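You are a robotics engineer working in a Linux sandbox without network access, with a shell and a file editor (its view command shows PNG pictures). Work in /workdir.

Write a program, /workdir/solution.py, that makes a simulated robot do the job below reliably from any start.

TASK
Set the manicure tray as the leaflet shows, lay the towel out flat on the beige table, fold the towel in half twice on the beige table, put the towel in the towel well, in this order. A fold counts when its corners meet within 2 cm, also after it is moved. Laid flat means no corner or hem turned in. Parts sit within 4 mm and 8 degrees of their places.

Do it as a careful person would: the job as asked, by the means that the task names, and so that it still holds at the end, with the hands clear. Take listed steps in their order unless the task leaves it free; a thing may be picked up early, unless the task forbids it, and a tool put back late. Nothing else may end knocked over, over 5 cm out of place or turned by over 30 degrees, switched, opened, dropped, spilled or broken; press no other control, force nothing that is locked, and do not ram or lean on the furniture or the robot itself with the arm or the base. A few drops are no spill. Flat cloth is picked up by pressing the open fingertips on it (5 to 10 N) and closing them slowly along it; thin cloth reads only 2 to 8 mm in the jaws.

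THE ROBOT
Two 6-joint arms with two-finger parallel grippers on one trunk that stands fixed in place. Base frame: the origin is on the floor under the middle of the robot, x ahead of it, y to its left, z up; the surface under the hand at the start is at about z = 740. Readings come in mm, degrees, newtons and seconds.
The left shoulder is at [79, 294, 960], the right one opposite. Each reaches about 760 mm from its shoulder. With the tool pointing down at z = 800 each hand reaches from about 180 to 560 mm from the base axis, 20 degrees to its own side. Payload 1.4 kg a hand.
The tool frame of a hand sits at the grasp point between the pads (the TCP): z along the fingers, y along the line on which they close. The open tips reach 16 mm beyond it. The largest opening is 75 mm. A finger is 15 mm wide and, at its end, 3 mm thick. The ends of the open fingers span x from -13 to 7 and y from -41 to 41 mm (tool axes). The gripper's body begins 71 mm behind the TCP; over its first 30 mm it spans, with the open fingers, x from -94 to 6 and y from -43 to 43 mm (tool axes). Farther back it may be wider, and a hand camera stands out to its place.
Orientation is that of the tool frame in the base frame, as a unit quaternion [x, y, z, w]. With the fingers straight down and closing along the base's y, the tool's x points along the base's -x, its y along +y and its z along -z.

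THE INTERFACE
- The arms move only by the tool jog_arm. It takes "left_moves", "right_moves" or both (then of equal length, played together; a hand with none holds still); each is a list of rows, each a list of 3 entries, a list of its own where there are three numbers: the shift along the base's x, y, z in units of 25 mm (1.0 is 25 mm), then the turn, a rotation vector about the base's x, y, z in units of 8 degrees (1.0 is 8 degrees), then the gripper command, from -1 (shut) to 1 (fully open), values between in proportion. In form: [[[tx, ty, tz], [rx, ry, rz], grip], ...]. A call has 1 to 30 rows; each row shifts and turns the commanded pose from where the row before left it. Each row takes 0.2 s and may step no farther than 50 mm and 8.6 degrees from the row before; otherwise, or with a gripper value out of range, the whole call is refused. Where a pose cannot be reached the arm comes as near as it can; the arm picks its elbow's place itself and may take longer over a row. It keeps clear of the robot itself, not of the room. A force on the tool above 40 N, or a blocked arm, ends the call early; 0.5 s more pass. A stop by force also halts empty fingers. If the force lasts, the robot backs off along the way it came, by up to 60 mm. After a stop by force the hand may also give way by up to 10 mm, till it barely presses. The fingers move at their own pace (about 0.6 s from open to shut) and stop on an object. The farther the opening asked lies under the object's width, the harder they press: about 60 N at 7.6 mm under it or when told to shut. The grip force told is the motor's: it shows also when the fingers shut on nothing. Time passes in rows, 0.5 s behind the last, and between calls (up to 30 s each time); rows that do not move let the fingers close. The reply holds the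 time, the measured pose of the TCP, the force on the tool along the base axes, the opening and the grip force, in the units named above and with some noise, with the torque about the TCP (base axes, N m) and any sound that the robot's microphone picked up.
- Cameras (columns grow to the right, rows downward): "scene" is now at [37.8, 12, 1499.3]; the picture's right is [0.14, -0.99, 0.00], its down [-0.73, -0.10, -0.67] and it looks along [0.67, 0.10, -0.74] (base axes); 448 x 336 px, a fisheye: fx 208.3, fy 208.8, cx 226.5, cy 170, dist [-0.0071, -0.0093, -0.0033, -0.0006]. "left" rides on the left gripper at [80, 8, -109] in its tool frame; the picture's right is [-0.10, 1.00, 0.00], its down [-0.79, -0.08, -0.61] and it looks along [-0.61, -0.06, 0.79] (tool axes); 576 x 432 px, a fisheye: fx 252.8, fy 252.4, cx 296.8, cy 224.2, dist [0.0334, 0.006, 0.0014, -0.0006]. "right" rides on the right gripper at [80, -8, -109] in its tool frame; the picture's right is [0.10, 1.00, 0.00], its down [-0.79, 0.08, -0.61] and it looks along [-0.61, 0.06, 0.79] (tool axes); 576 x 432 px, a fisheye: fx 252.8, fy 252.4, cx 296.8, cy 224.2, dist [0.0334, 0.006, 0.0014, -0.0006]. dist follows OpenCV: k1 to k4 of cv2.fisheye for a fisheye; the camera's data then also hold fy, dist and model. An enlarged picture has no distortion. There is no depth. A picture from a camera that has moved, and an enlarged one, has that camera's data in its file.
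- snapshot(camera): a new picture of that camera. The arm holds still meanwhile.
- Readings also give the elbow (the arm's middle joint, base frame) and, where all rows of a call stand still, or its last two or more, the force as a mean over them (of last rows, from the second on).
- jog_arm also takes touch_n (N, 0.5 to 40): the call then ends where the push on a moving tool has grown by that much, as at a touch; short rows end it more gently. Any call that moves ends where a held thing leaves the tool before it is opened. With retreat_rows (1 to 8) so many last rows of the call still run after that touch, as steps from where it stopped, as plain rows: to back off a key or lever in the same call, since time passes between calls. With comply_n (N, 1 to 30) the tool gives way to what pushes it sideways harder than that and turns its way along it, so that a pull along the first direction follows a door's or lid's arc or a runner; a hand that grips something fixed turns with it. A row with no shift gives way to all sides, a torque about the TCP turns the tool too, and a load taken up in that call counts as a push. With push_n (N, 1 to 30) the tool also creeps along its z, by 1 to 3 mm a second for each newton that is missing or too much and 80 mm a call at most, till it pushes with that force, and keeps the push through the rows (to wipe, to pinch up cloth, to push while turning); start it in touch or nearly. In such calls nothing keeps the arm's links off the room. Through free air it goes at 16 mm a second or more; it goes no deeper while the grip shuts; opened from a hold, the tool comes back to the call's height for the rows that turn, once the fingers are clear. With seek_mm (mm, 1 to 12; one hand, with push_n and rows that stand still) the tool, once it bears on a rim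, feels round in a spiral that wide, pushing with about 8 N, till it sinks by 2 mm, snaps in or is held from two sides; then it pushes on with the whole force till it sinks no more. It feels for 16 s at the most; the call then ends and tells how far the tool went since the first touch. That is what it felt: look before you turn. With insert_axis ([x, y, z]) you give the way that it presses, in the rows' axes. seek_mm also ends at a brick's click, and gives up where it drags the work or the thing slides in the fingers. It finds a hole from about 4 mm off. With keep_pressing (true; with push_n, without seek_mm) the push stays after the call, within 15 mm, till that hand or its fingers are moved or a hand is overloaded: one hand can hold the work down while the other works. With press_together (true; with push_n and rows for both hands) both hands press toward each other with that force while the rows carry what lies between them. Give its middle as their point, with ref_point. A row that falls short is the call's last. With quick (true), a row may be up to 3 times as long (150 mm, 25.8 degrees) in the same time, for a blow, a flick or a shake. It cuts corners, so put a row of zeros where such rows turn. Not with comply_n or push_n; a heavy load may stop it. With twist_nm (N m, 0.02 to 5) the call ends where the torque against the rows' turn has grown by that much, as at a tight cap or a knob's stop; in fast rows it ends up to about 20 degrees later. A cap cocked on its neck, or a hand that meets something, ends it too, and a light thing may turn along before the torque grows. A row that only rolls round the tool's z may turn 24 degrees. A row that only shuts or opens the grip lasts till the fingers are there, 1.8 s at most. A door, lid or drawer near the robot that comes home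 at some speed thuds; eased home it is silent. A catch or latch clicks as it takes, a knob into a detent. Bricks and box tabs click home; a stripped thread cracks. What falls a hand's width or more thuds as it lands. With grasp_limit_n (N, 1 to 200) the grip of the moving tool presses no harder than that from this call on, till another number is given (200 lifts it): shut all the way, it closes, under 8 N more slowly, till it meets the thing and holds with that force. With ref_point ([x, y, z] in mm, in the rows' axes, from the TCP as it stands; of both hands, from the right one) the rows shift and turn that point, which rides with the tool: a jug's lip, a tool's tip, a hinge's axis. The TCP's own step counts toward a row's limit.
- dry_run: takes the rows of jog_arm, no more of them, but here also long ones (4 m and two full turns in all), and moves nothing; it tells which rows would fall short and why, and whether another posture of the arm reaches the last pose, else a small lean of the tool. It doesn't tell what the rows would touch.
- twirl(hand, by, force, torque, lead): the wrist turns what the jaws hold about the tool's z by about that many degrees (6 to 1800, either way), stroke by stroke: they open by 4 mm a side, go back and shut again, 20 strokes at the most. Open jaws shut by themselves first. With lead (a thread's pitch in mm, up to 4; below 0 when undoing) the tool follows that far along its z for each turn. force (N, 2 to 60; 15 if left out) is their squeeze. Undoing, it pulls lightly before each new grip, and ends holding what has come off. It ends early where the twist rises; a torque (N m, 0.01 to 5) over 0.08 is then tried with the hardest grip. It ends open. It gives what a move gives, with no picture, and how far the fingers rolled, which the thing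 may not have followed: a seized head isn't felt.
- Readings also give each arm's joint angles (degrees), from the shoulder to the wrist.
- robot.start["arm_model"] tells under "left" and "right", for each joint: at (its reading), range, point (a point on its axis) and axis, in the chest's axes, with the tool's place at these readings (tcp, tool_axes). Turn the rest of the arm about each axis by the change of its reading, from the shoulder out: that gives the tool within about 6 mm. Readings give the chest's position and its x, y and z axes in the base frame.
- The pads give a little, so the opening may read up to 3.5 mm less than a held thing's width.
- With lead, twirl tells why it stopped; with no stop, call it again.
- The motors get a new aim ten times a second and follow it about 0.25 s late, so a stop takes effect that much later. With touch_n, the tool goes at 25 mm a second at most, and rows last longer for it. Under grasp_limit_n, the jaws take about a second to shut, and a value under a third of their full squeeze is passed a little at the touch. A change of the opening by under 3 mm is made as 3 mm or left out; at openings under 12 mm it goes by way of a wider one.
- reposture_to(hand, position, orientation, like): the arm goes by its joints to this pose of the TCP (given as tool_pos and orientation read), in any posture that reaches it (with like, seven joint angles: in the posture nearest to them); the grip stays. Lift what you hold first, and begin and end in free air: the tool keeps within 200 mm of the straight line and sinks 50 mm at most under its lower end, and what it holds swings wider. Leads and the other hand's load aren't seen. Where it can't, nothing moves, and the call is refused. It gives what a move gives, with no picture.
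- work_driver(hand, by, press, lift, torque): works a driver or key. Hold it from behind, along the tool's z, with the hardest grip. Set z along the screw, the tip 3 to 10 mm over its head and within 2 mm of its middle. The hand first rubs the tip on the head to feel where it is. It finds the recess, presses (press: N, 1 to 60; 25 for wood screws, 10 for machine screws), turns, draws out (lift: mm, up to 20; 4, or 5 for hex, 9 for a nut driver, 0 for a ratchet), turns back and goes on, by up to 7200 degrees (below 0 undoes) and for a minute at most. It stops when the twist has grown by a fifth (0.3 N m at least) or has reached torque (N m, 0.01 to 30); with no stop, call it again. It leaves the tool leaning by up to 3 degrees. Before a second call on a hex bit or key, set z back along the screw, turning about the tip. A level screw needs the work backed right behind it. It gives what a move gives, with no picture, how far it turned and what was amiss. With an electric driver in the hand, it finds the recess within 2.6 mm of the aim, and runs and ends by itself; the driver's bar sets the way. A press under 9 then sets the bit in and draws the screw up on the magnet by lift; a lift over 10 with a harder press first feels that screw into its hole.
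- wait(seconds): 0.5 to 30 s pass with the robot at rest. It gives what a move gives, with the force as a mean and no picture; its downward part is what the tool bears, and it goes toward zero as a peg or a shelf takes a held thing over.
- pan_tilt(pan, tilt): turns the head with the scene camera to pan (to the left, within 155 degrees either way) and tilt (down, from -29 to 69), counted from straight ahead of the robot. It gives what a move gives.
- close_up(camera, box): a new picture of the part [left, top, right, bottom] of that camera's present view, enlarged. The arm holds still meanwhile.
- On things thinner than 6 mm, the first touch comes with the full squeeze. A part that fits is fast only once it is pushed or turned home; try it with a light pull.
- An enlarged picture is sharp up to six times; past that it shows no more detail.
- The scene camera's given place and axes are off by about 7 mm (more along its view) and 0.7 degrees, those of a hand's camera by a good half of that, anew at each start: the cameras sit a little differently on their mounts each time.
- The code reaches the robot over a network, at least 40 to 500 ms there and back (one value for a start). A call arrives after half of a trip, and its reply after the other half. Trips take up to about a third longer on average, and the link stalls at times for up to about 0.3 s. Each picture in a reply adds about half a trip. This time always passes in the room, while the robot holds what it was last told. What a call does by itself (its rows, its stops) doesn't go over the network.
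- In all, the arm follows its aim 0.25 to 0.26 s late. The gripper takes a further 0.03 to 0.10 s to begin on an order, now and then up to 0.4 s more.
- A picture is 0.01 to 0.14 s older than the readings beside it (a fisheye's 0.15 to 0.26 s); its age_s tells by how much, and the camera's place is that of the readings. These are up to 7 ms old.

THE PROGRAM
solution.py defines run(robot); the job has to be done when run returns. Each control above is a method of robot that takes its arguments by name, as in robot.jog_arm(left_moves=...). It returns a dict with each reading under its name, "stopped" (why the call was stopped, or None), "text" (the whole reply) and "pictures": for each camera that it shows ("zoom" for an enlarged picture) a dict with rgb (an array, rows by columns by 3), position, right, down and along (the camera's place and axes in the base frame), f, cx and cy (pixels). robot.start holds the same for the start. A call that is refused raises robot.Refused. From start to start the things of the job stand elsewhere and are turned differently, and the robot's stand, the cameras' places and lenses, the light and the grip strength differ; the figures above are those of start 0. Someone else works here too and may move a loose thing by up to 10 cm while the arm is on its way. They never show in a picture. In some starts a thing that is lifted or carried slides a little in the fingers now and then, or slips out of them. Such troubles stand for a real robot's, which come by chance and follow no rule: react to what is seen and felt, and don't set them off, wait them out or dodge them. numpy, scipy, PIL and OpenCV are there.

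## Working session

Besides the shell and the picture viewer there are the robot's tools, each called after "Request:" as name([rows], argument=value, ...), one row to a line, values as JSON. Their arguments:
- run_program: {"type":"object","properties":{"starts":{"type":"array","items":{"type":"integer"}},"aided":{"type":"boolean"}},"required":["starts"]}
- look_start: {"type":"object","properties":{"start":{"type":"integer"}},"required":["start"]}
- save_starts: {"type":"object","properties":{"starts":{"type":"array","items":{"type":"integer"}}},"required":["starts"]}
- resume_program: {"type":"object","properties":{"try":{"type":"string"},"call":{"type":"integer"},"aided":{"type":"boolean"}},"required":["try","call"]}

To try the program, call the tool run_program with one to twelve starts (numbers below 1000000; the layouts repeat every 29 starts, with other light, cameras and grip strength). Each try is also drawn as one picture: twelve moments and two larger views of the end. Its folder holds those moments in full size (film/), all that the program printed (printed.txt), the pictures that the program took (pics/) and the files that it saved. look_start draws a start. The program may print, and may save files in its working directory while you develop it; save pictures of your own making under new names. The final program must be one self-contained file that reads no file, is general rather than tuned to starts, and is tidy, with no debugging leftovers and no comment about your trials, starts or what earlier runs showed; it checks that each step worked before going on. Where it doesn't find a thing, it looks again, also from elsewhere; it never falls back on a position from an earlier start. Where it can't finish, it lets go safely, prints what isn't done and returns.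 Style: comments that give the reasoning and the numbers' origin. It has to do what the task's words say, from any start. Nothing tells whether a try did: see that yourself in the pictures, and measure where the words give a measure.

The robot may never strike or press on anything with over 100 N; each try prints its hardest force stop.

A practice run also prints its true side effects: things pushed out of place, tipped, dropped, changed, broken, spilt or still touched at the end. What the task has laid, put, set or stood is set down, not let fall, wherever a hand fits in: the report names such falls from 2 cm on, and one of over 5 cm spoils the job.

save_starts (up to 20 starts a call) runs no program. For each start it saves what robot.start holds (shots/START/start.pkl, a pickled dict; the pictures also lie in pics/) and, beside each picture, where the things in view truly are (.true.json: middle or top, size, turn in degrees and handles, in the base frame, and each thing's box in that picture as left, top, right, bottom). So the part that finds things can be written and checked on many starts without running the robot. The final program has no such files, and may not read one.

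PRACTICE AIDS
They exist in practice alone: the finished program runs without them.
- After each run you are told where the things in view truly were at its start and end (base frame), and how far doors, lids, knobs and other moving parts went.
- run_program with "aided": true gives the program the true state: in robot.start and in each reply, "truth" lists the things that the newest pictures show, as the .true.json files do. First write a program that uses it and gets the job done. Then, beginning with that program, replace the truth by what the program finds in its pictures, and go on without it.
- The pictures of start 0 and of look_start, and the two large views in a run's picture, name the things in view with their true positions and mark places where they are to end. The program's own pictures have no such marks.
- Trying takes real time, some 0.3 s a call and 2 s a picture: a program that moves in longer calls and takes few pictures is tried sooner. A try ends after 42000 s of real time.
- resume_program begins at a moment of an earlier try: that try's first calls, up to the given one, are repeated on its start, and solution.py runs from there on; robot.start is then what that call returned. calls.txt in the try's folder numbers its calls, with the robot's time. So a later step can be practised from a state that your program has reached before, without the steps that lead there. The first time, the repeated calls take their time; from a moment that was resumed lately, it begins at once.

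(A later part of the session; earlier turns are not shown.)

```bash
cd /workdir && cat src/e_arm.py src/f_room.py
```

```text
class Trouble(Exception):
    """A step did not work; the caller looks again and retries, or gives up."""


class NoWay(Trouble):
    """A move was not begun, because no clear way for it was found."""


def between(a, b, t):
    """The pose a fraction t of the way from pose a to pose b."""
    return a[0] + (b[0] - a[0]) * t, rot(rotvec(b[1] @ a[1].T) * t) @ a[1]


def pose_gap(a, b):
    cos = (np.sum(a[1] * b[1]) - 1) / 2
    return np.linalg.norm(b[0] - a[0]), math.degrees(math.acos(max(-1.0, min(1.0, cos))))


def line(poses, step, turn=6.0):
    """Poses along straight lines through the given ones, one for each row of 0.2 s."""
    out = []
    for a, b in zip(poses[:-1], poses[1:]):
        mm, deg = pose_gap(a, b)
        n = int(max(mm / step, deg / turn)) + 1
        out += [between(a, b, (i + 1) / n) for i in range(n)]
    return out


def grip_for(opening):
    return float(np.clip(opening / 37.5 - 1, -1, 1))


def friction(q):
    """Degrees by which each joint trails its command either way, and by which it sags; read off the arm.

    At the shoulder and at the wrist's pitch both grow with the lever (in m) of the weight beyond."""
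    r = np.radians(q)
    hand = -0.125 * math.sin(r[1] + r[2] + r[3])
    whole = 0.264 * math.sin(r[1]) + 0.252 * math.cos(r[1] + r[2] - 0.24) + hand
    return (np.array([0.35, max(0.1 + 3.35 * whole, 0.6), 1.05, 0.78 + 3.3 * abs(hand), 0.85, 0.85]),
            np.array([0.0, -0.55 * whole, 0.0, -0.1, 0.0, 0.0]))


STIFFNESS = np.array([80.0, 80.0, 80.0, 10.0, 10.0, 10.0])      # each joint gives way like a spring, N m per radian
EMPTY = 1.5                                     # jaws that read less than this hold nothing
TIP = 16.0                                      # the fingertips' reach beyond the TCP
# Corrections of an arm, all found anew from pictures of the tray: six joint zeros, their
# play and their sag (degrees), the shift (mm) and lean (degrees) of the arm's foot, and the
# shift and turn of the camera on its mount. Their usual values, and their spread:
CORRECTION_START = np.r_[np.zeros(6), -0.16, -0.08, -0.03, -0.02, -0.12, -0.08,
                         -0.1, 0.25, 0.35, -0.85, -0.5, 0.0, 0.0, 0.0, 0.0, 0.0, -1.0, np.zeros(6)]
CORRECTION_SPREAD = np.r_[[3.0] * 6, [0.06] * 6, [0.3] * 6, [5.0] * 3, [0.4] * 2, [3.5] * 3, [0.35] * 3]


def corrected_joints(q, lean, fix):
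    """True joint angles from those read: each joint sags in step with the weight's lever on it."""
    r = np.radians(q)
    pitch = r[1] + r[2] + r[3]
    lever = np.array([r[0], math.sin(r[1]), math.cos(r[1] + r[2]), math.sin(pitch), math.sin(r[4]) * math.cos(pitch),
                      math.sin(pitch) * math.sin(r[5]) + math.cos(pitch) * math.cos(r[5]) * math.sin(r[4])])
    return q + fix[:6] + fix[6:12] * lean + fix[12:18] * lever


def footing(hand, fix):
    """Turn and shift that take the arm's own frame to the frame of the table."""
    foot, R = np.array([60.0, 300.0 * SIDE[hand], 900.0]), rx(fix[21]) @ ry(fix[22])
    return R, foot + fix[18:21] - R @ foot


def drive(plans, **options):
    """Plays commanded joint angles and grips, {arm: (commands, grips)}, for one arm or both."""
    arms = list(plans)
    todo = [{arm: (forward(arm.hand, plans[arm][0][k]), float(plans[arm][1][k])) for arm in arms}
            for k in range(len(plans[arms[0]][0]))]
    while todo:
        steps, last = [], {arm: (arm.command, arm.grip) for arm in arms}
        for step in todo:
            # A row may be 50 mm and 8.6 degrees long at the most.
            n = int(max(max(mm / 48.0, deg / 8.3) for mm, deg in (pose_gap(last[arm][0], step[arm][0]) for arm in arms))) + 1
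            steps += [{arm: (between(last[arm][0], step[arm][0], (i + 1) / n), step[arm][1]) for arm in arms} for i in range(n)]
            last = step
        count = math.ceil(len(steps) / math.ceil(len(steps) / 30))
        moves = {arm.hand + "_moves": jog_rows(arm.command, [step[arm] for step in steps[:count]]) for arm in arms}
        reply = arms[0].robot.jog_arm(**moves, **options)
        for arm in arms:
            arm.command, arm.grip = steps[count - 1][arm]
            arm.read(reply)
        why = reply.get("stopped") or next((text for name, text in reply.items() if "out of reach" in name), None)
        if why:
            for arm in (arms[0], arms[0].other):
                arm.resume(reply)
            # Cloth that settles in the jaws ends a call just as a thing that falls out does.
            if "left the tool" not in why or min(arm.opening for arm in arms) < EMPTY:
                raise Trouble("the arm stopped: %s" % why)
            count = int(re.search(r"row (\d+)", why).group(1))
        todo = steps[count:]


def allowed(ways):
    """Whether the robot's self-check passes these runs of true joint angles, {arm: joints}."""
    moves = {}
    for arm, joints in ways.items():
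        picks = np.linspace(0, len(joints) - 1, min(len(joints), 30)).round().astype(int)
        moves[arm.hand + "_moves"] = jog_rows(arm.command, [(forward(arm.hand, arm.to_reading(joints[k])), arm.grip) for k in picks])
    try:
        return "would meet" not in arm.robot.dry_run(**moves)["text"]
    except arm.robot.Refused:
        return True


def jog_rows(pose, steps):
    rows = []
    for (p, R), grip in steps:
        rows.append([((p - pose[0]) / 25).tolist(), (np.degrees(rotvec(R @ pose[1].T)) / 8).tolist(), grip])
        pose = p, R
    return rows


class Arm:
    """Moves one arm through true poses, making up for its reading errors and its friction."""

    def __init__(self, robot, hand):
        self.robot, self.hand, self.other = robot, hand, None
        self.set_fix(CORRECTION_START.copy())
        self.grip = 1.0
        self.load = np.zeros((0, 4))            # spheres (tool axes, radius) over what it carries
        self.command = self._read_pose(robot.start)
        self.lead = np.zeros(6)                 # how far the command leads each joint, as a share of its friction
        self.read(robot.start)
        view = View(robot.start["pictures"][hand])
        p, R = self.command
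        self.mount = R.T @ (view.p - p), R.T @ view.R

    def set_fix(self, fix):
        self.fix, self.foot = fix, footing(self.hand, fix)

    def _read_pose(self, reply):
        return (np.array(reply[self.hand + "_tool_pos"], float),
                Rotation.from_quat(reply[self.hand + "_orientation"]).as_matrix())

    def read(self, reply):
        self.reply = {name: value for name, value in reply.items() if name.startswith(self.hand)}
        self.q = inverse(self.hand, *self._read_pose(reply))
        self.lag = inverse(self.hand, *self.command) - self.q
        self.trail, self.sag = friction(self.q)
        self.opening = float(reply[self.hand + "_opening"])
        self.force = np.array(reply[self.hand + "_contact_force"], float)

    def resume(self, reply):
        """A stop of either arm leaves both commands unknown; gives the present pose as a new one."""
        self.command, self.lead = self._read_pose(reply), np.zeros(6)
        try:
            reply = self.robot.reposture_to(hand=self.hand, position=self.command[0].tolist(),
                                            orientation=list(reply[self.hand + "_orientation"]),
                                            like=list(reply[self.hand + "_joint angles"]))
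        except self.robot.Refused:
            pass
        self.read(reply)

    @property
    def lean(self):
        """Which way each joint's play is taken up, from -1 to 1."""
        return np.clip((self.lag - self.sag) / (0.5 * self.trail), -1, 1)

    def joints(self):
        return corrected_joints(self.q, self.lean, self.fix)

    def forward(self, q):
        p, axes = forward(self.hand, np.asarray(q))
        return p @ self.foot[0].T + self.foot[1], self.foot[0] @ axes

    def inverse(self, p, axes):
        return inverse(self.hand, (p - self.foot[1]) @ self.foot[0], self.foot[0].T @ axes)

    def pose(self):
        return self.forward(self.joints())

    def heading(self, p):
        return math.degrees(math.atan2(p[1] - 300.0 * SIDE[self.hand], p[0] - 60.0))

    def camera_in_tool(self, fix=None):
        fix = self.fix if fix is None else fix
        return self.mount[0] + fix[23:26], rot(np.radians(fix[26:29])) @ self.mount[1]

    def to_reading(self, q_true, lean=0.0):
        return q_true - (corrected_joints(q_true, lean, self.fix) - q_true)

    def margin(self, q):
        """Degrees left to the nearest joint limit at true joint angles, less for poses out of reach."""
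        return joint_margin(q - self.fix[:6])

    def commands(self, joints, start=None):
        """Commands that lead each joint through true angles by most of its friction lag."""
        out, last = [], self.joints() if start is None else start
        for q in joints:
            moving = np.abs(q - last) > 0.04
            self.lead, last = np.where(moving, 0.85 * np.sign(q - last), self.lead), np.where(moving, q, last)
            trail, sag = friction(q)
            out.append(np.clip(self.to_reading(q, self.lead) + sag + self.lead * trail, JOINT_LOW + [1, 1, 20, 1, 1, 1], JOINT_HIGH - 1))
        return out

    def play(self, joints, opening=None, still=1, **options):
        commands = self.commands(joints)
        commands += commands[-1:] * still
        drive({self: (commands, [self.grip if opening is None else grip_for(opening)] * len(commands))}, **options)

    def solve(self, poses):
        joints = self.inverse(*map(np.array, zip(*poses)))
        if self.margin(joints).min() < -2:
            raise NoWay("a pose on the way is out of reach")
        return list(joints)

    def through(self, poses, step=25.0, turn=6.0, opening=None, still=1, **options):
        """Straight lines from where the tool is through true poses; step is mm a row."""
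        self.play(self.solve(line([self.pose()] + list(poses), step, turn)), opening, still, **options)

    def curve(self, corners, step=35.0, start=None):
        """Joint angles on straight lines in joint space, easing in and out."""
        joints, last = [], self.joints() if start is None else start
        for q in corners:
            mm, deg = pose_gap(forward(self.hand, last), forward(self.hand, q))
            n = int(1.3 * max(mm / step, deg / 7.0, np.abs(q - last).max() / 8.0)) + 1
            joints += [last + (q - last) * (k - 0.08 * math.sin(2 * math.pi * k)) for k in np.arange(1, n + 1) / n]
            last = q
        return joints

    def swing(self, corners, opening=None, step=35.0):
        self.play(self.curve(corners, step), opening)

    def settle(self, p, R, mm=0.8, tries=5):
        """Brings the tool at rest to a true pose in free air, joint by joint."""
        want = self.solve([(p, R)])[0]
        for _ in range(tries):
            far, deg = pose_gap(self.pose(), (p, R))
            if far < mm and deg < 0.6 * mm:
                break
            miss = want - self.joints()
            # A joint that is already pulled the right way needs only the missing
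            # angle; one that has to turn back must cross its dead band first.
            pull = (self.lag - self.sag) / self.trail
            there = np.abs(miss) < np.array([0.05, 0.05, 0.06, 0.12, 0.15, 0.25])
            self.lead = np.where(there, 0.7 * pull, np.where(pull * np.sign(miss) > 0.5, pull, 0.7 * np.sign(miss)))
            drive({self: ([self.q + np.where(there, 0.0, miss) + self.sag + self.lead * self.trail] * 2, [self.grip] * 2)})
        return pose_gap(self.pose(), (p, R))[0]

    def pressing(self, force):
        """How far each joint's command must run ahead to push with this force at the fingertips."""
        q = self.joints()
        p, R = self.forward(q + np.vstack([np.zeros(6), 0.01 * np.eye(6)]))
        tips = p + R[..., 2] * TIP
        torque = (tips[1:] - tips[0]) @ np.asarray(force, float) / math.radians(0.01) / 1000
        return np.degrees(torque / STIFFNESS)

    def jaws(self, opening, rows=2, **options):
        """Sets the opening in mm while the arm holds still."""
        self.grip = grip_for(opening)
        still = [[[0, 0, 0], [0, 0, 0], self.grip]] * rows
        self.read(self.robot.jog_arm(**{self.hand + "_moves": still}, **options))
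        return self.opening

    def _placed(self, pic):
        view = View(pic)
        p, R = self.pose()
        mount_p, mount_R = self.camera_in_tool()
        view.p, view.R = p + R @ mount_p, R @ mount_R
        return view

    def look(self):
        """A picture from the hand's camera, with the camera's corrected place."""
        return self._placed(self.robot.snapshot(camera=self.hand)["pictures"][self.hand])

    def look_closely(self, view, points, border=12):
        """An enlarged picture of the part of a view that holds these points."""
        box = box_around(view, points, border, 96)
        return self._placed(self.robot.close_up(camera=self.hand, box=box)["pictures"]["zoom"])


def box_around(view, points, border, least):
    """A square box inside the picture; least is the side at which enlarging stays sharp."""
    px = view.project(points)
    low, high = px.min(0), px.max(0)
    size = np.array(view.rgb.shape[1::-1], float)
    half = min(max((high - low).max() / 2 + border, least / 2), size.min() / 2 - 1)
    middle = np.clip((low + high) / 2, half, size - half - 1)
    return [int(round(v)) for v in np.r_[middle - half, middle + half]]


def hand_shape():
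    """Spheres (x, y, z, radius; tool axes) over the shut gripper, and how each moves as it opens.

    A finger is a wedge: its back edge slants to x = -94 and it thickens from 3 to 33 mm."""
    spheres = []
    for z, back in ((16, -9), (8, -14), (-1, -21), (-10, -30), (-19, -40), (-28, -52), (-37, -70), (-46, -94), (-57, -94)):
        for x in np.linspace(back, 6, int((6 - back) / 13) + 2):
            spheres += [(x, side * y, z, 0, side) for y in (0, 3 + 0.4 * (16 - z)) for side in (-0.5, 0.5)]
    spheres = [(x, 2 * y, z, r, side) for x, y, z, r, side in spheres]
    spheres += [(x, y, -73, 14, 0) for x in (-82, -56, -30, -6) for y in (-33, -11, 11, 33)]       # rail
    spheres += [(-44, 0, z, 31, 0) for z in (-100, -130, -160)] + [(-82, 0, -100, 18, 0)]          # motors
    spheres += [(x, 0, -124, 12, 0) for x in (10, 35, 60)] + [(88, y, -120, 17, 0) for y in (-8, 8)]  # camera
    return np.array(spheres, float)


HAND_SHAPE = hand_shape()
LOW_THINGS = ("board", "file holder", "pusher holder", "tray")


def arm_shapes(arm, joints, opening):
    """Spheres over the hand, what it carries and the links, for each set of joint angles.

    The centres come twice: where they truly are, and where the robot reads them to be."""
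    own = np.vstack([HAND_SHAPE[:, :3] + HAND_SHAPE[:, 4:] * [0, opening, 0], arm.load[:, :3]])
    both = np.array([joints, np.subtract(joints, arm.fix[:6])])
    p, R, (shoulder, elbow, joint, wrist, outward) = forward(arm.hand, both, links=True)
    links = [wrist + 35 * outward, wrist + 62 * outward, joint, joint + 45 * outward, (shoulder + 2 * elbow) / 3]
    links += [elbow + t * (joint - elbow) for t in (0.0, 0.2, 0.4, 0.6, 0.8)]
    centres = np.concatenate([own @ np.swapaxes(R, -1, -2) + p[..., None, :], np.stack(links, -2)], -2)
    centres[0] = centres[0] @ arm.foot[0].T + arm.foot[1]
    return centres, np.r_[HAND_SHAPE[:, 3], arm.load[:, 3], 36, 36, 44, 36, 44, 52, 48, 44, 42, 42]


def gaps_to(solids, centres, radii):
    gaps, middles = np.full(len(centres), 999.0), centres[:, :len(HAND_SHAPE)].mean(1)
    for solid in solids:
        # The whole hand lies within 170 mm of its middle; farther things can only meet the links.
        near = solid.distance(middles) < 230
        gaps = np.minimum(gaps, (solid.distance(centres[:, -10:]) - radii[-10:]).min(1))
        if near.any():
            gaps[near] = np.minimum(gaps[near], (solid.distance(centres[near]) - radii).min(1))
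    return gaps


def gaps_between(shapes, other):
    """Gaps from many postures of one arm to one of the other, less 10 mm for their sway.

    The robot's self-check keeps a hand some 20 to 30 mm farther off the other arm's links."""
    def coarse(centres, radii):
        # Every fifth of the fingers' points will do for this.
        some = (radii > 0) | (np.arange(len(radii)) % 5 == 0)
        return centres[..., some, :], (radii + np.r_[np.zeros(len(radii) - 10), [16] * 5, [26] * 5])[some]

    (own, radii), (far, far_radii) = coarse(*shapes), coarse(*other)
    apart = [(spatial.distance.cdist(a.reshape(-1, 3), b) - far_radii).min(1) for a, b in zip(own, far)]
    return (np.min(apart, 0).reshape(-1, len(radii)) - radii).min(1) - 10


def nearness(gaps):
    """Cost of coming near things; under 6 mm it outweighs all else."""
    return 0.04 * np.clip(25 - gaps, 0, None) ** 2 + 1000 * (gaps < 6)


def strain(arm, joints):
    """Cost of coming near the joints' limits."""
    return 0.15 * np.clip(10 - arm.margin(np.asarray(joints)), 0, None) ** 2


class Solid:
    """A box, or a cylinder about its own z, that the arms keep clear of."""

    def __init__(self, centre, R, half, cylinder=False):
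        self.centre, self.R, self.half, self.cylinder = np.array(centre, float), R, np.array(half, float), cylinder

    def distance(self, points):
        d = np.abs((points - self.centre) @ self.R)
        if self.cylinder:
            d = np.stack([np.hypot(d[..., 0], d[..., 1]) - self.half[0], d[..., 2] - self.half[2]], -1)
        else:
            d = d - self.half
        return np.linalg.norm(np.maximum(d, 0), axis=-1) + np.minimum(d.max(-1), 0)


def upright_box(low, high):
    return Solid((np.array(low) + high) / 2, np.eye(3), (np.array(high) - low) / 2)


class Room:
    """What stands around the arms, and ways between it."""

    def __init__(self, arms):
        self.arms = arms
        self.solids = {}
        self.caution = 0.0
        # The robot's own beam, mast and arm feet, as far as its self-check keeps an arm off them.
        self.body = [upright_box([-100, -440, 745], [163, 440, 856]), Solid([10, 0, 1200], np.eye(3), [63, 63, 400], True)]
        self.body += [Solid([60, 300 * side, 920], np.eye(3), [60, 60, 75], True) for side in SIDE.values()]

    @contextlib.contextmanager
    def careful(self, mm):
        """Meanwhile every gap counts as so much less; for ways that the self-check has refused."""
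        self.caution = mm
        try:
            yield
        finally:
            self.caution = 0.0

    def floor(self, points, margin):
        """Height of the table, or of the low things on it, under these points; edges count margin mm wider."""
        height = np.full(points.shape[:-1], TABLE_Z)
        for name in LOW_THINGS:
            if name in self.solids:
                solid = self.solids[name]
                own = (points[..., :2] - solid.centre[:2]) @ solid.R[:2, :2]
                height[(np.abs(own) < solid.half[:2] + margin).all(-1)] = solid.centre[2] + solid.half[2]
                if name == "tray":
                    height[(np.abs(own - WELL_CENTRE) < WELL_HALF - margin).all(-1)] = TABLE_Z + TRAY_FLOOR
        return height

    def other_arm(self, arm):
        centres, radii = arm_shapes(arm.other, [arm.other.joints()], arm.other.opening)
        return centres[:, 0], radii

    def gaps(self, arm, joints, opening, skip=()):
        """For each set of joint angles the least distance to anything, the other arm included."""
        gaps, shapes = self.gaps_to_things(arm, joints, opening, skip)
        return np.minimum(gaps, gaps_between(shapes, self.other_arm(arm)) - self.caution)

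    def gaps_to_things(self, arm, joints, opening, skip=()):
        (centres, read), radii = shapes = arm_shapes(arm, joints, opening)
        # The fingertips have to work near the table, so there the gap counts from their
        # own level: it is only asked that the rest of the hand stays higher up.
        slack = np.zeros(len(radii))
        slack[:len(HAND_SHAPE)] = np.clip(HAND_SHAPE[:, 2] + 40, 0, 56) * 0.5
        slack[len(HAND_SHAPE):len(HAND_SHAPE) + len(arm.load)] = 30
        # The self-check goes by the joints' readings, not by their true angles.
        return np.min([(centres[..., 2] - radii + slack).min(1) - TABLE_Z,
                       gaps_to([solid for name, solid in self.solids.items() if name not in skip], centres, radii) - self.caution / 3,
                       gaps_to(self.body, centres, radii) + 12, gaps_to(self.body, read, radii) - 4 - self.caution], 0), shapes

    def route(self, arm, goal, opening, start=None, skip=(), keep=25.0):
        """Corners in joint space of a short way to goal that keeps so many mm off things.

        The shortest way through a set of likely and random postures is tried leg by leg."""
        start = arm.joints() if start is None else start
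        ends = self.gaps(arm, [start, goal], opening, skip)
        ends_p = arm.forward([start, goal])[0]

        def clear(joints):
            away = np.linalg.norm(arm.forward(joints)[0][:, None] - ends_p, axis=2)
            need = np.minimum(keep, (np.minimum(ends, 12.0) - 3.0 + 0.1 * away).min(1))
            return self.gaps(arm, joints, opening, skip) >= need

        def raised(q, mm):
            p, R = arm.forward(q)
            for lean in (0, 15, 30):
                heading = rz(arm.heading(p))
                up = arm.inverse(p + mm * UP, heading @ ry(-lean) @ heading.T @ R)
                if arm.margin(up) > 2:
                    return up
            return q

        if clear(arm.curve([goal], 25.0, start)).all():
            return [goal]
        rng = np.random.default_rng(0)
        vias = [raised(q, mm) for q in (start, (start + goal) / 2, goal) for mm in (40, 90, 160)]
        vias += [np.array([q[0], -10, -5, -20, 0, q[5]]) for q in (start, goal)]
        vias += [start + (goal - start) * rng.uniform() + rng.normal(0, 0.3 + k / 70, 6) * [20, 20, 20, 25, 20, 40]
                 - [0, 12, 0, 0, 0, 0] for k in range(90)]
        vias += [arm.inverse(p + rng.normal(0, 50, 3) + 50 * UP, R) for p, R in map(arm.forward, (start, goal)) for _ in range(25)]
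        vias = np.array(vias)[arm.margin(np.array(vias)) > 2]
        nodes = np.vstack([start, goal, vias[clear(vias)]])
        cost = spatial.distance.squareform(spatial.distance.pdist(nodes * [1, 1, 1, 0.6, 0.6, 0.3]) + 8.0)
        tried = set()
        for _ in range(60):
            before = csgraph.dijkstra(cost, indices=1, return_predecessors=True)[1]
            if before[0] < 0:
                break
            way = [0]
            while way[-1] != 1:
                way.append(before[way[-1]])
            for a, b in zip(way[:-1], way[1:]):
                if (a, b) not in tried and not clear(arm.curve([nodes[b]], 25.0, nodes[a])).all():
                    cost[a, b] = cost[b, a] = 0.0
                    break
                tried.add((a, b))
            else:
                return list(nodes[way[1:]])
        if keep < 25:
            raise NoWay("no clear way for the %s arm" % arm.hand)
        first, last = (self.way_out(arm, q, opening, skip) for q in (start, goal))
        return first[1:] + self.route(arm, last[-1], opening, first[-1], skip, 12.0) + last[-2::-1]

    def way_out(self, arm, q, opening, skip):
        """Small steps out of a tight place, each to where the arm is freest."""
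        rng, way, gap = np.random.default_rng(0), [q], self.gaps(arm, [q], opening, skip)[0]
        for _ in range(14):
            tries = np.array([t for t in way[-1] + rng.normal(0, 1, (60, 6)) * [1.2, 1.5, 2, 3, 3, 4] if arm.margin(t) > 0] or way[-1:])
            gaps = self.gaps(arm, tries, opening, skip)
            if gap > 50 or gaps.max() <= gap:
                break
            way, gap = way + [tries[gaps.argmax()]], gaps.max()
        return way

    def travel(self, arm, goal, opening=None, step=35.0, skip=(), then=()):
        """Goes to goal on a way that the self-check passes, as it must the joint angles that then follow."""
        for caution in (0.0, 12.0, 30.0):
            with self.careful(caution):
                corners = self.route(arm, goal, max(arm.opening, opening or 0.0), skip=skip)
            if allowed({arm: arm.curve(corners, step) + list(then)}):
                return arm.swing(corners, opening, step)
        raise NoWay("the %s arm would meet the robot itself" % arm.hand)
```

```bash
cd /workdir && diff /tmp/src_053/n_towel.py src/n_towel.py | grep -v '^>' | head -230; cat /tmp/t8.py; cat tools/plan_test.py | head -60
```

```text
29,30c29,31
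<     def farthest(self, xy):
<         return Tip(self, np.linalg.norm(self.points - xy, axis=1).argmax())
---
43a45,48
72a78,81
75c84
<     """A stretch of an outline that may be a hem, and the ways to hold each of its ends.
---
77,78c86,87
<     A crisp corner or a straight side is one layer. Any other place may be turned under, so two
<     are taken there. A hold is (inset from the end, place, inward, opening, layers, give)."""
---
80c89
<     def __init__(self, outline, first, last):
---
83,84c92
<         self.inward, self.ends, corners = left_of(along), [], []
<         bow = np.abs((outline.stretch(first.index, last.index) - first.xy) @ self.inward).max()
---
86,97c94,96
<             corners.append(tip.crisp and own_way @ way > 0.7)
<             if corners[-1]:
<                 holds = [(mm, tip.xy + DEPTH * own_inward + mm * own_way, own_inward, DEPTH + 14, 1, 30) for mm in (INSET, 30, 48)]
<                 holds += [(mm, tip.xy + mm * tip.inward, own_inward, 44.0, 0, 90) for mm in (40, 60)]
<             elif tip.angle < 140:
<                 crosswise = left_of(tip.inward) * np.sign(left_of(tip.inward) @ self.inward)
<                 holds = [(30, tip.xy + 30 * self.inward + 30 * way, self.inward, 64.0, 2, 30)]
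<                 holds += [(mm, tip.xy + mm * tip.inward, crosswise, 48.0, 0, 90) for mm in (28, 50)]
<             else:
<                 depth, layers = (DEPTH, 1) if bow < 7 else (27, 2)
<                 holds = [(mm, tip.xy + depth * self.inward + mm * way, self.inward, 56.0, layers, 30) for mm in (0, 25)]
<             self.ends.append(holds)
---
100,106c99
<         self.ends, corners, self.crisp = self.ends[::-self.sense], corners[::-self.sense], sum(corners)
<         self.whole = self.crisp == 2 and self.length > TOWEL_SHORT - 28
<         # A wavy hem is up to a twelfth longer than it looks. Cloth that is left over hangs beyond the end that is no corner.
<         self.cloth = TOWEL_SHORT + 4 if self.whole else min(self.length * (1 + min(bow, 12) / 150), TOWEL_SHORT)
<         self.start = (TOWEL_SHORT - self.cloth) * (1 - corners[0] + corners[1]) / 2
<         # The free hem comes to lie toward the robot; sides that face elsewhere are more likely folds.
<         self.cost = bow + 0.2 * abs(self.length - TOWEL_SHORT) + 30 * (2 - self.crisp) + 8 * (1 - self.inward[0])
---
110,128c103,108
< def hems_of(outline):
<     """The likely hems, the best first: between two tips, or from one tip along a side.
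< 
<     A side is followed for as long as it is straight. In a heap it is followed for 195 mm:
<     that is well short of the hem's other corner, where the next hem lies beneath."""
<     tips, count = [tip for tip in outline.tips() if tip.angle < 125], len(outline.points)
<     pairs = [(a, b) for a in tips for b in tips
<              if 150 < np.linalg.norm(a.xy - b.xy) < TOWEL_SHORT + (22 if a.crisp and b.crisp else -25)]
<     for tip in tips:
<         for sense in (1, -1):
<             onward = (tip.index + sense * np.arange(count // 2)) % count
<             side = outline.points[onward] - tip.xy
<             far = np.maximum.accumulate(np.linalg.norm(side, axis=1))
<             straight = [k for k in range(115, 246, 10) if tip.crisp and k < len(side)
<                         and np.abs(side[:k] @ left_of(unit(side[k]))).max() < 6]
<             for k in {k - 15 for k in straight[-1:]} | {(far > 195).argmax()} - {0}:
<                 pairs.append((tip, Tip(outline, onward[k]))[::sense])
<     hems = [Hem(outline, a, b) for a, b in pairs if (b.index - a.index) % count < np.linalg.norm(a.xy - b.xy) + 90]
<     return sorted(hems, key=lambda hem: hem.cost)
---
171,172c151,163
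<         self.site = sites(rig, 360)[0][1]
<         self.patch = None
---
232c223
<                     cost = pinch.cost + 2 * (right_inset + left_inset) + 60 * hem.whole * ((not right[3]) + (not left[3]))
---
237c228
<                         hem.across = {self.right: hem.start + right_inset, self.left: hem.start + hem.cloth - left_inset}
---
245,250d235
<     def tip_hold(self, tip, depths=(28, 45, 65)):
<         """How the left hand can take a tip, or None: a crisp one along its middle line, a bunched one from both sides."""
<         holds = [(tip.xy + 50 * tip.inward, tip.inward, 60.0, 1, 30)] * tip.crisp
<         holds += [(tip.xy + depth * tip.inward, left_of(tip.inward), 48.0, 0, 70) for depth in depths]
<         return next((hold for hold in holds if self.hands.pinches(self.left, *hold)), None)
< 
261,266c246,250
<     def lay_toward(self, hem):
<         """Hangs the towel from a short hem and lays it toward the robot, dragging it a little to smooth it."""
<         self.take_hem(hem)
<         far = min(HANG + 95, self.site.reach(738))
<         self.carry_hem(hem, [(far / 2, HANG + 55), (far, HANG + 40)], 24, still=4)
<         self.carry_hem(hem, [(far - 5, HANG + 10), (far - 150, HANG - 55), (DEPTH + 55, 70), (DEPTH - 6, DROP)], 16, 1)
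---
269a254,267
306,308c304
<         A heap is pulled by the hem itself, so that this stays in the open, and the hem's other end
<         trails. A towel that is spread out slides as one sheet from any edge: then the point that
<         trails is its centre of percussion."""
---
310,314c306,309
<         holds = [(hold[1:], other) for end, other in zip(hem.ends, ends[::-1]) for hold in end[:2]]
<         if outline.area > 0.55 * TOWEL_LONG * TOWEL_SHORT:
<             gyration = np.mean(np.sum((outline.points - outline.middle) ** 2, 1)) / 2
<             holds = [hold for hold, _ in holds] + [outline.edge_hold(k) for k in np.nonzero(outline.angles(45) > 160)[0][::35]]
<             holds = [(hold, outline.middle - r * gyration / (r @ r)) for hold in holds for r in [hold[0] - outline.middle]]
---
342,346c337,338
<     def draw_out(self, outline, turn):
<         """Hangs the towel from one point and lays it toward the robot: its farthest corner trails.
< 
<         Crisp and far tips go first: a fold opens only from its crease, which lies on the far side.
<         Each turn takes another tip, so that the same heap does not come back."""
---
348,353c340,343
<         tips = sorted(outline.tips() + [outline.farthest(outline.middle)], key=lambda tip: -tip.xy[0] - 400 * tip.crisp)
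<         holds = [hold for hold in map(self.tip_hold, tips[:4]) if hold] + [(outline.middle, site.left, 60.0, 0, 90)]
<         self.hands.take(arm, *holds[turn % len(holds)], check=self.still_there)
<         start, far, end = self.hands.holding(arm), site.at(min(520, 765 - site.origin[0]), 150), site.at(50, 65)
<         self.hands.carry({arm: [start + 60 * UP, at((start[:2] + far) / 2, 1080), at(far, 1160)]}, 28, still=4)
<         self.hands.carry({arm: [at(far + (end - far) * 0.33, 1050), at(site.at(75, 70), 775), at(end, 758)]}, 22)
---
355a346,349
357,359c351,355
<         """What the towel's outline allows next, and with what; done are the steps so far, None for a failed one."""
<         hems = [hem for hem in hems_of(outline) if hem.cost < 120][:6]
<         stuck = done[-2:] == [None] * 2 or [step for step in done if step != self.shift][-4:] == [self.turn_over] * 4 or folded
---
362c358
<                 and (done[-1:] == [self.lay_toward] or done[-2:] == [self.lay_toward, self.smooth])):
---
364,370c360,361
<         # A far better hem that is out of reach is worth dragging the towel for, three times at most.
<         pull = None if stuck or done[-3:] == [self.shift] * 3 else False
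<         for hem in hems * (not stuck):
<             if hem.cost > hems[0].cost + 22 and pull is False:
<                 pull = self.plan_shift(outline, hems[0])
<                 if pull:
<                     return self.shift, pull
---
372,374c363,367
<                 ready = hem.whole and hem.sense > 0 and all(hold[3] for hold in hem.holds.values()) and done[-2:] != [self.lay_toward] * 2
<                 return self.lay_toward if ready else self.turn_over, (hem,)
<         pull = hems and pull is False and self.plan_shift(outline, hems[0])
---
377c370,389
<         return self.draw_out, (outline, done.count(self.draw_out) + done.count(None) // 3)
---
# plans the canonical chain on an ideal robot for every layout, on made-up outlines
__name__='x'
exec(open('/workdir/tools/plan_test.py').read())
import glob
for n in map(int,sys.argv[1:]):
    m,rig=fake(n); t0=time.process_time(); T=Towel(rig); T.still_there=lambda:None; S=T.site; msg=[]; t1=time.process_time()-t0
    fs=sorted(glob.glob('/workdir/runs/0[345]*_start%d/t01.pkl'%n)); o=Outline(pickle.load(open(fs[-1],'rb'))[2]) if fs else None
    kite=poly([S.at(15,35),S.at(200,40),S.at(380,150),S.at(260,200),S.at(100,130)])
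    bow=poly([S.at(15,5),S.at(262,45),S.at(185,150),S.at(262,250),S.at(15,290),S.at(80,150)])
    flat=poly([S.at(0,0),S.at(336,0),S.at(336,262),S.at(0,262)]); done=[]
    for o in (o,kite,bow,flat):
        if o is None: done.append(T.draw_corner); continue
        step,args=T.next_step(o,done,False); msg.append(step.__name__); done.append([T.draw_corner,T.lay_diagonal,T.turn_over,None][len(done)])
        try: step(*args); rig.rest_both()
        except Trouble as e:
            msg.append((str(e),[a.pose()[0].round().tolist() for a in rig.arms.values()])); T.hands.held.clear()
            for h,a in rig.arms.items(): m.pose[h]=a.command=forward(h,rig.rest_joints(h)); a.read(m.rep())
    print(n,S.origin,'%.0f'%direction(S.ahead),'cpu %.0f/%.0f t %.0f'%(t1,time.process_time()-t0,m.t),*msg,flush=True)
# planning only, on an ideal robot, for every layout: heap hem -> turn_over -> lay_toward
import time,io,contextlib
src=open('/workdir/tools/mock.py').read(); exec(src[:src.index('os.makedirs')]); exec(open('/workdir/tools/devcloth.py').read())
class M2(Mock):
    def dry_run(s,**k): return dict(text='ok')
def fake(n):
    m=M2(n); m.truth=truth(n); rig=Rig(m); t=m.truth; tb=t['beige table']; rig.front=tb['top'][0]-412; rig.side=tb['top'][1]+915
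    for a in rig.arms.values(): a.set_fix(np.zeros(29))
    rig.room.solids["wall"] = upright_box([-600, rig.side + 12, 0], [1500, rig.side + 500, 2500]); rig.room.solids["sill"] = upright_box([-600, rig.side - 38, 985], [rig.front + 200, rig.side + 500, 1035])
    tr=t['manicure tray']; rig.set_tray(np.r_[tr['centre'][:2],tr['yaw']])
    true_solids(rig,m)
    for k in [k for k in rig.room.solids if ' ' in k and not k.startswith('set') and k!='manicure board']: del rig.room.solids[k]
    for h,a in rig.arms.items(): m.pose[h]=a.command=forward(h,rig.rest_joints(h)); a.read(m.rep())
    rig.overview(); return m,rig
def poly(P):
    P=np.array(P,float); pts=np.vstack([a+(b-a)*np.arange(0,1,1/np.linalg.norm(b-a))[:,None] for a,b in zip(P,np.roll(P,-1,0))]); return Outline(pts)
if __name__=='__main__':
  o0,c0=pickle.load(open('/workdir/runs/026_start19/t01.pkl','rb'))[2:]
  for n in map(int,sys.argv[1:]):
    m,rig=fake(n); T=Towel(rig); c=np.array(m.truth['towel']['own_corners'])[:,:2]
    R=rz(direction(c[0]-c[2])-direction(c0[0,:2]-c0[2,:2]))[:2,:2]; o=Outline((o0-c0[2,:2])@R.T+c[2]); t0=time.process_time(); msg=[]
    hems=hems_of(o); h=hems[0]; S=T.site
    for name,f in (('heap',lambda: T.turn_over(h) if T.room_for_right(h) else (msg.append('SHIFT'),T.shift(o,h))),('toward',lambda:T.lay_toward(hems_of(poly([S.at(0,0),S.at(332,0),S.at(332,260),S.at(0,260)]))[0] if 0 else min(hems_of(poly([S.at(0,0),S.at(332,0),S.at(332,260),S.at(0,260)]))[:2],key=lambda h:h.holds[0][0][0])))):
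        try: f(); rig.rest_both()
        except Trouble as e:
            msg.append((name,str(e),[a.pose()[0].round().tolist() for a in rig.arms.values()])); m,rig=fake(n); T=Towel(rig)
    print(n,S.origin,'%.0f'%direction(S.ahead),'reach %.0f'%S.reach(738),'hem cost %.0f span %.0f'%(h.cost,h.span),[round(x.cost) for x in hems[1:3]],'cpu %.0f t %.0f'%(time.process_time()-t0,m.t),msg,flush=True)
```

```bash
cd /workdir && ls runs | cut -c1-3 | uniq -c | tail -22; for b in 053 054; do for d in runs/${b}_*; do echo "$d: $(grep -E ' call [0-9]+ t ' $d/log.txt | awk '{printf "%s ", $1}') $(grep -E 'DONE|TROUBLE|EXC' $d/log.txt | cut -c1-60)"; done; done
```

```text
      1 033
      1 034
      1 035
      1 036
      6 037
      1 038
      1 039
      1 040
      1 041
      1 042
      1 043
     12 044
     12 045
     12 046
     12 047
      6 048
      6 049
     12 050
     12 051
     12 052
     12 053
     12 054
runs/053_start11: None turn_over lay_toward first_fold second_fold put_in_well put_in_well  DONE
runs/053_start12: None turn_over shift turn_over shift shift turn_over turn_over draw_out  TROUBLE cap
runs/053_start14:  TROUBLE the tray is not in view
runs/053_start2: None turn_over lay_toward first_fold second_fold put_in_well  DONE
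runs/053_start21: None turn_over lay_toward first_fold second_fold put_in_well  DONE
runs/053_start25: None turn_over lay_toward first_fold second_fold put_in_well put_in_well  DONE
runs/053_start27: None shift turn_over lay_toward turn_over shift turn_over shift shift  TROUBLE cap
runs/053_start3: None shift shift shift turn_over shift turn_over shift turn_over  TROUBLE cap
runs/053_start4: None turn_over lay_toward first_fold turn_over shift turn_over shift turn_over  TROUBLE cap
runs/053_start5: None turn_over turn_over turn_over shift turn_over draw_out turn_over turn_over  TROUBLE cap
runs/053_start7: None shift turn_over turn_over lay_toward turn_over lay_toward turn_over shift  TROUBLE cap
runs/053_start9: None turn_over shift turn_over turn_over shift turn_over draw_out turn_over  TROUBLE cap
runs/054_start11: None draw_corner lay_diagonal draw_corner lay_diagonal draw_corner lay_diagonal turn_over  TROUBLE cap
runs/054_start12: None draw_corner lay_diagonal draw_corner lay_diagonal draw_corner lay_diagonal draw_out  TROUBLE cap
runs/054_start14: None draw_corner lay_diagonal draw_corner lay_diagonal turn_over lay_flat first_fold  TROUBLE cap
runs/054_start2: None draw_corner lay_diagonal draw_corner lay_diagonal shift draw_corner lay_diagonal  TROUBLE cap
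runs/054_start21: None draw_corner lay_diagonal draw_corner lay_diagonal draw_corner lay_diagonal draw_corner  TROUBLE cap
runs/054_start25: None draw_corner lay_diagonal draw_corner draw_corner draw_corner lay_diagonal draw_corner  TROUBLE cap
runs/054_start27: None draw_out turn_over draw_corner draw_corner draw_corner lay_diagonal shift  TROUBLE cap
runs/054_start3: None draw_out draw_corner lay_diagonal turn_over lay_flat first_fold second_fold  TROUBLE cap
runs/054_start4: None draw_corner lay_diagonal draw_corner lay_diagonal turn_over draw_corner lay_diagonal  TROUBLE cap
runs/054_start5: None draw_corner lay_diagonal draw_corner lay_diagonal draw_corner lay_diagonal draw_corner  TROUBLE cap
runs/054_start7: None draw_out turn_over lay_flat turn_over lay_flat smooth first_fold  TROUBLE cap
runs/054_start9: None draw_out draw_corner turn_over shift lay_flat first_fold second_fold  TROUBLE cap
```

```bash
cd /workdir && cat tools/holds.py; python tools/holds.py v/m.png 235 053 11:0-4 2:0-4 21:0-4 25:0-4 4:0-6 12:0-7
```

```text
# holds.py out height batch start...: each look with the pinches that followed it
import sys,glob,pickle,re,cv2,numpy as np
out,H,b=sys.argv[1],int(sys.argv[2]),sys.argv[3]; rows=[]
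for s in sys.argv[4:]:
    s,_,rng=s.partition(':'); d=f'runs/{b}_start{s}'; steps=[]
    for l in open(d+'/log.txt'):
        if re.match(r'\S+ call \d+ t \d+ \[\[',l): steps.append([l.split()[0]])
        m=re.match(r' pinch (\w+) \[ *([-\d.]+) +([-\d.]+) *\] L ([\d.]+) op ([\d.]+) cost \S+ yaw (\S+) tilt (\S+) -> (\S+)',l)
        if m and steps: steps[-1].append(m.groups())
    fs=sorted(glob.glob(d+'/**/t[0-9][0-9].pkl',recursive=True)); ims=[]
    for k,(f,st) in enumerate(zip(fs,steps)):
        if rng and not int(rng.split('-')[0])<=k<=int(rng.split('-')[-1]): continue
        rgb,low,pts,c=pickle.load(open(f,'rb')); im=np.ascontiguousarray(rgb.transpose(1,0,2)[::-1,::-1]); im=np.clip(im*(110/np.median(im)),0,255).astype(np.uint8); h,w=im.shape[:2]
        px=lambda p:(int(w-1-(p[1]-low[1])/.7),int(h-1-(p[0]-low[0])/.7))
        for j,p in enumerate(c): cv2.putText(im,str(j),(px(p)[0]-6,px(p)[1]+6),0,.7,(255,60,60),2)
        for hand,x,y,L,op,yaw,tilt,wd in st[1:]:
            p=np.array([float(x),float(y)]); a=np.radians(float(yaw)+90); u=np.array([np.cos(a),np.sin(a)])*14; col=(0,255,0) if hand=='left' else (255,255,0)
            cv2.line(im,px(p-u),px(p+u),col,2); cv2.circle(im,px(p),5,col,-1); cv2.putText(im,'L%s %s'%(L,wd),(px(p)[0]+8,px(p)[1]-8),0,.55,col,1)
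        cv2.putText(im,'%s.%d>%s x%d y%d'%(s,k,steps[k+1][0] if k+1<len(steps) else '',low[0]+25,low[1]+25),(3,16),0,.55,(255,255,255),1)
        ims.append(cv2.resize(im,None,fx=H/550,fy=H/550,interpolation=cv2.INTER_AREA))
    hh=max(i.shape[0] for i in ims); rows.append(np.hstack([np.pad(i,((0,hh-i.shape[0]),(0,3),(0,0))) for i in ims]))
W=max(r.shape[1] for r in rows); cv2.imwrite(out,np.vstack([np.pad(r,((0,3),(0,W-r.shape[1]),(0,0))) for r in rows])[...,::-1])
```

View /workdir/v/m.png

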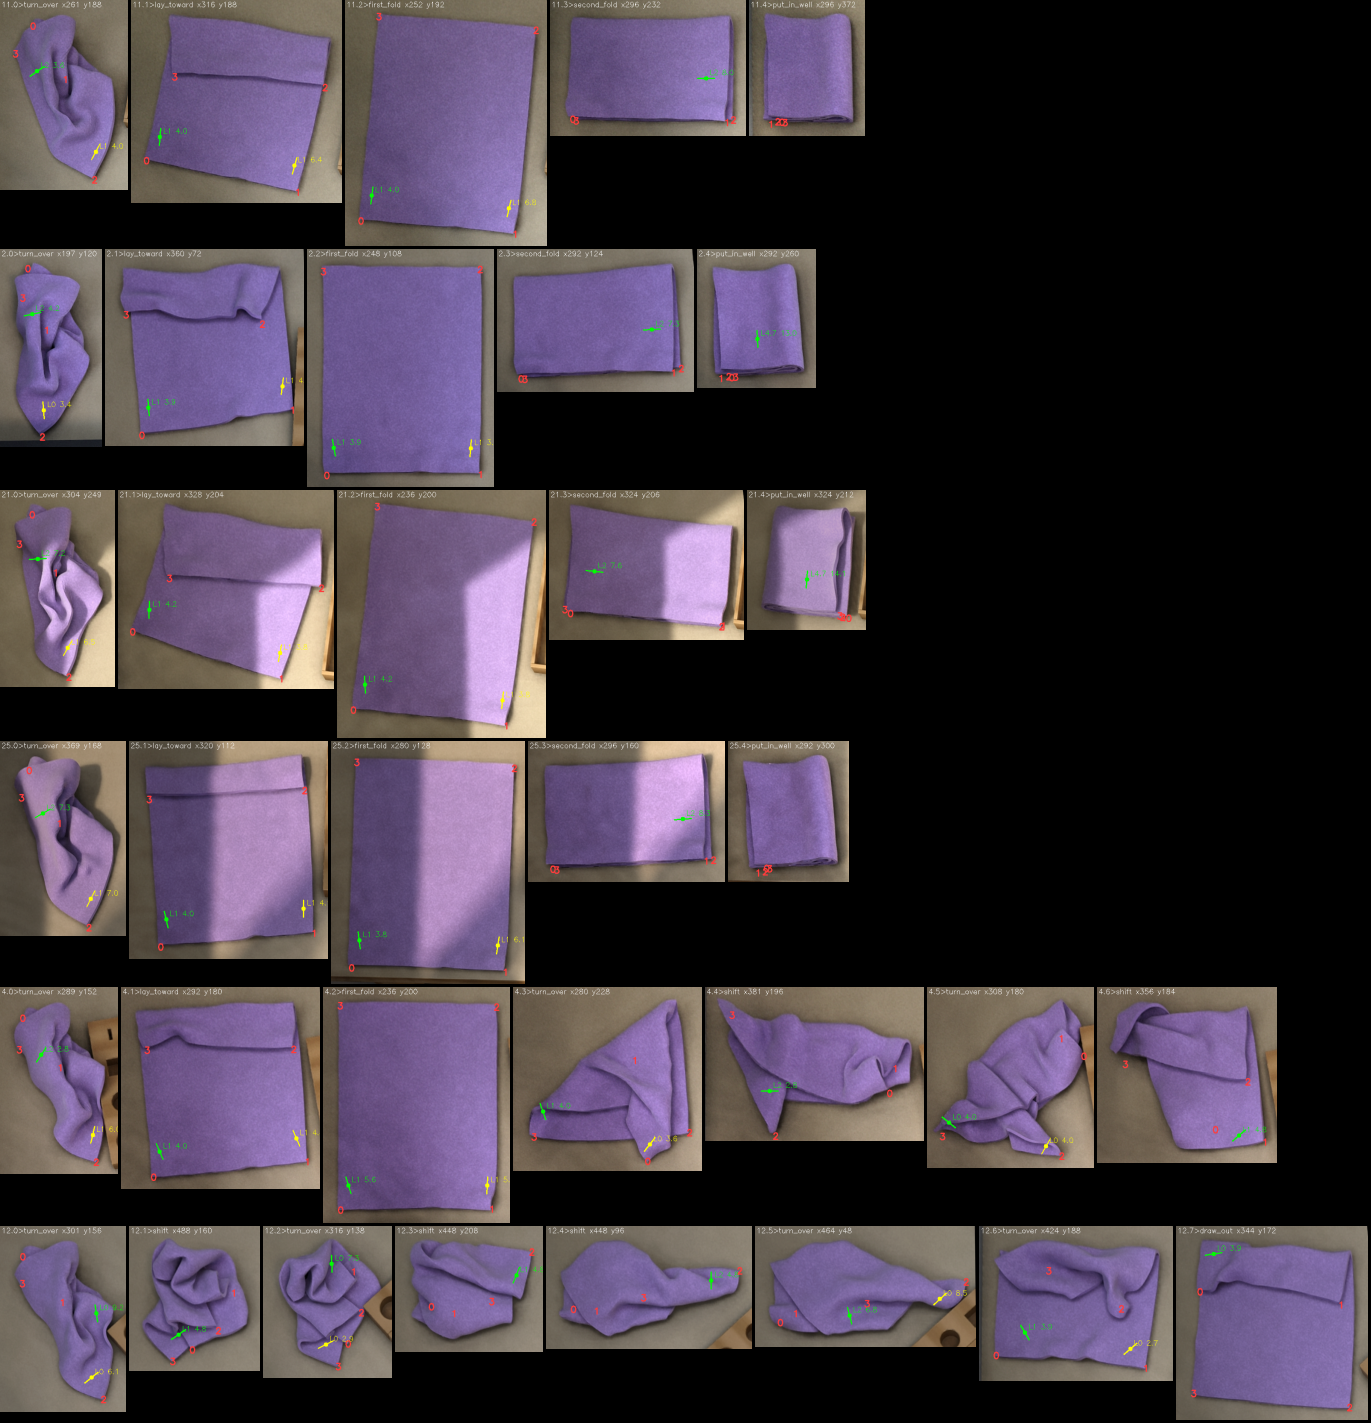

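```bash
cd /workdir && python tools/holds.py v/m.png 235 053 27:0-6 3:0-6 5:0-6 7:0-6 9:0-6; for d in runs/053_start{27,3,5,7,9,12}; do grep -E '^site|^  room' $d/log.txt | tail -2; done
```

```text
  room 0 -3.730408425615842 [464.6  49.2 167.4]
site [270. 264.] -10 fold 1 [290. 256.] -5 250.0 582.0
  room 57 1.674066302417259 [489.7 -58.1 -86.7]
site [310.  96.] 0 fold -1 [310. 120.] 0 274.0 464.0
  room 11 11 [414.8 -82.3 156.4]
site [270. 112.] 0 fold 1 [360. 120.] -20 202.0 420.0
  room 4 4 [ 420.7    6.4 -156.9]
site [230. 208.] 0 fold -1 [300. 216.] 0 202.0 521.0
  room 30 2.7969542285340054 [ 416.7  -59.8 -173.8]
site [290. 152.] -5 fold -1 [290. 152.] 0 258.0 466.0
  room 8 8 [361.1 -32.5 -47.6]
site [260. 160.] 0 fold -1 [360. 168.] 0 194.0 475.0
```

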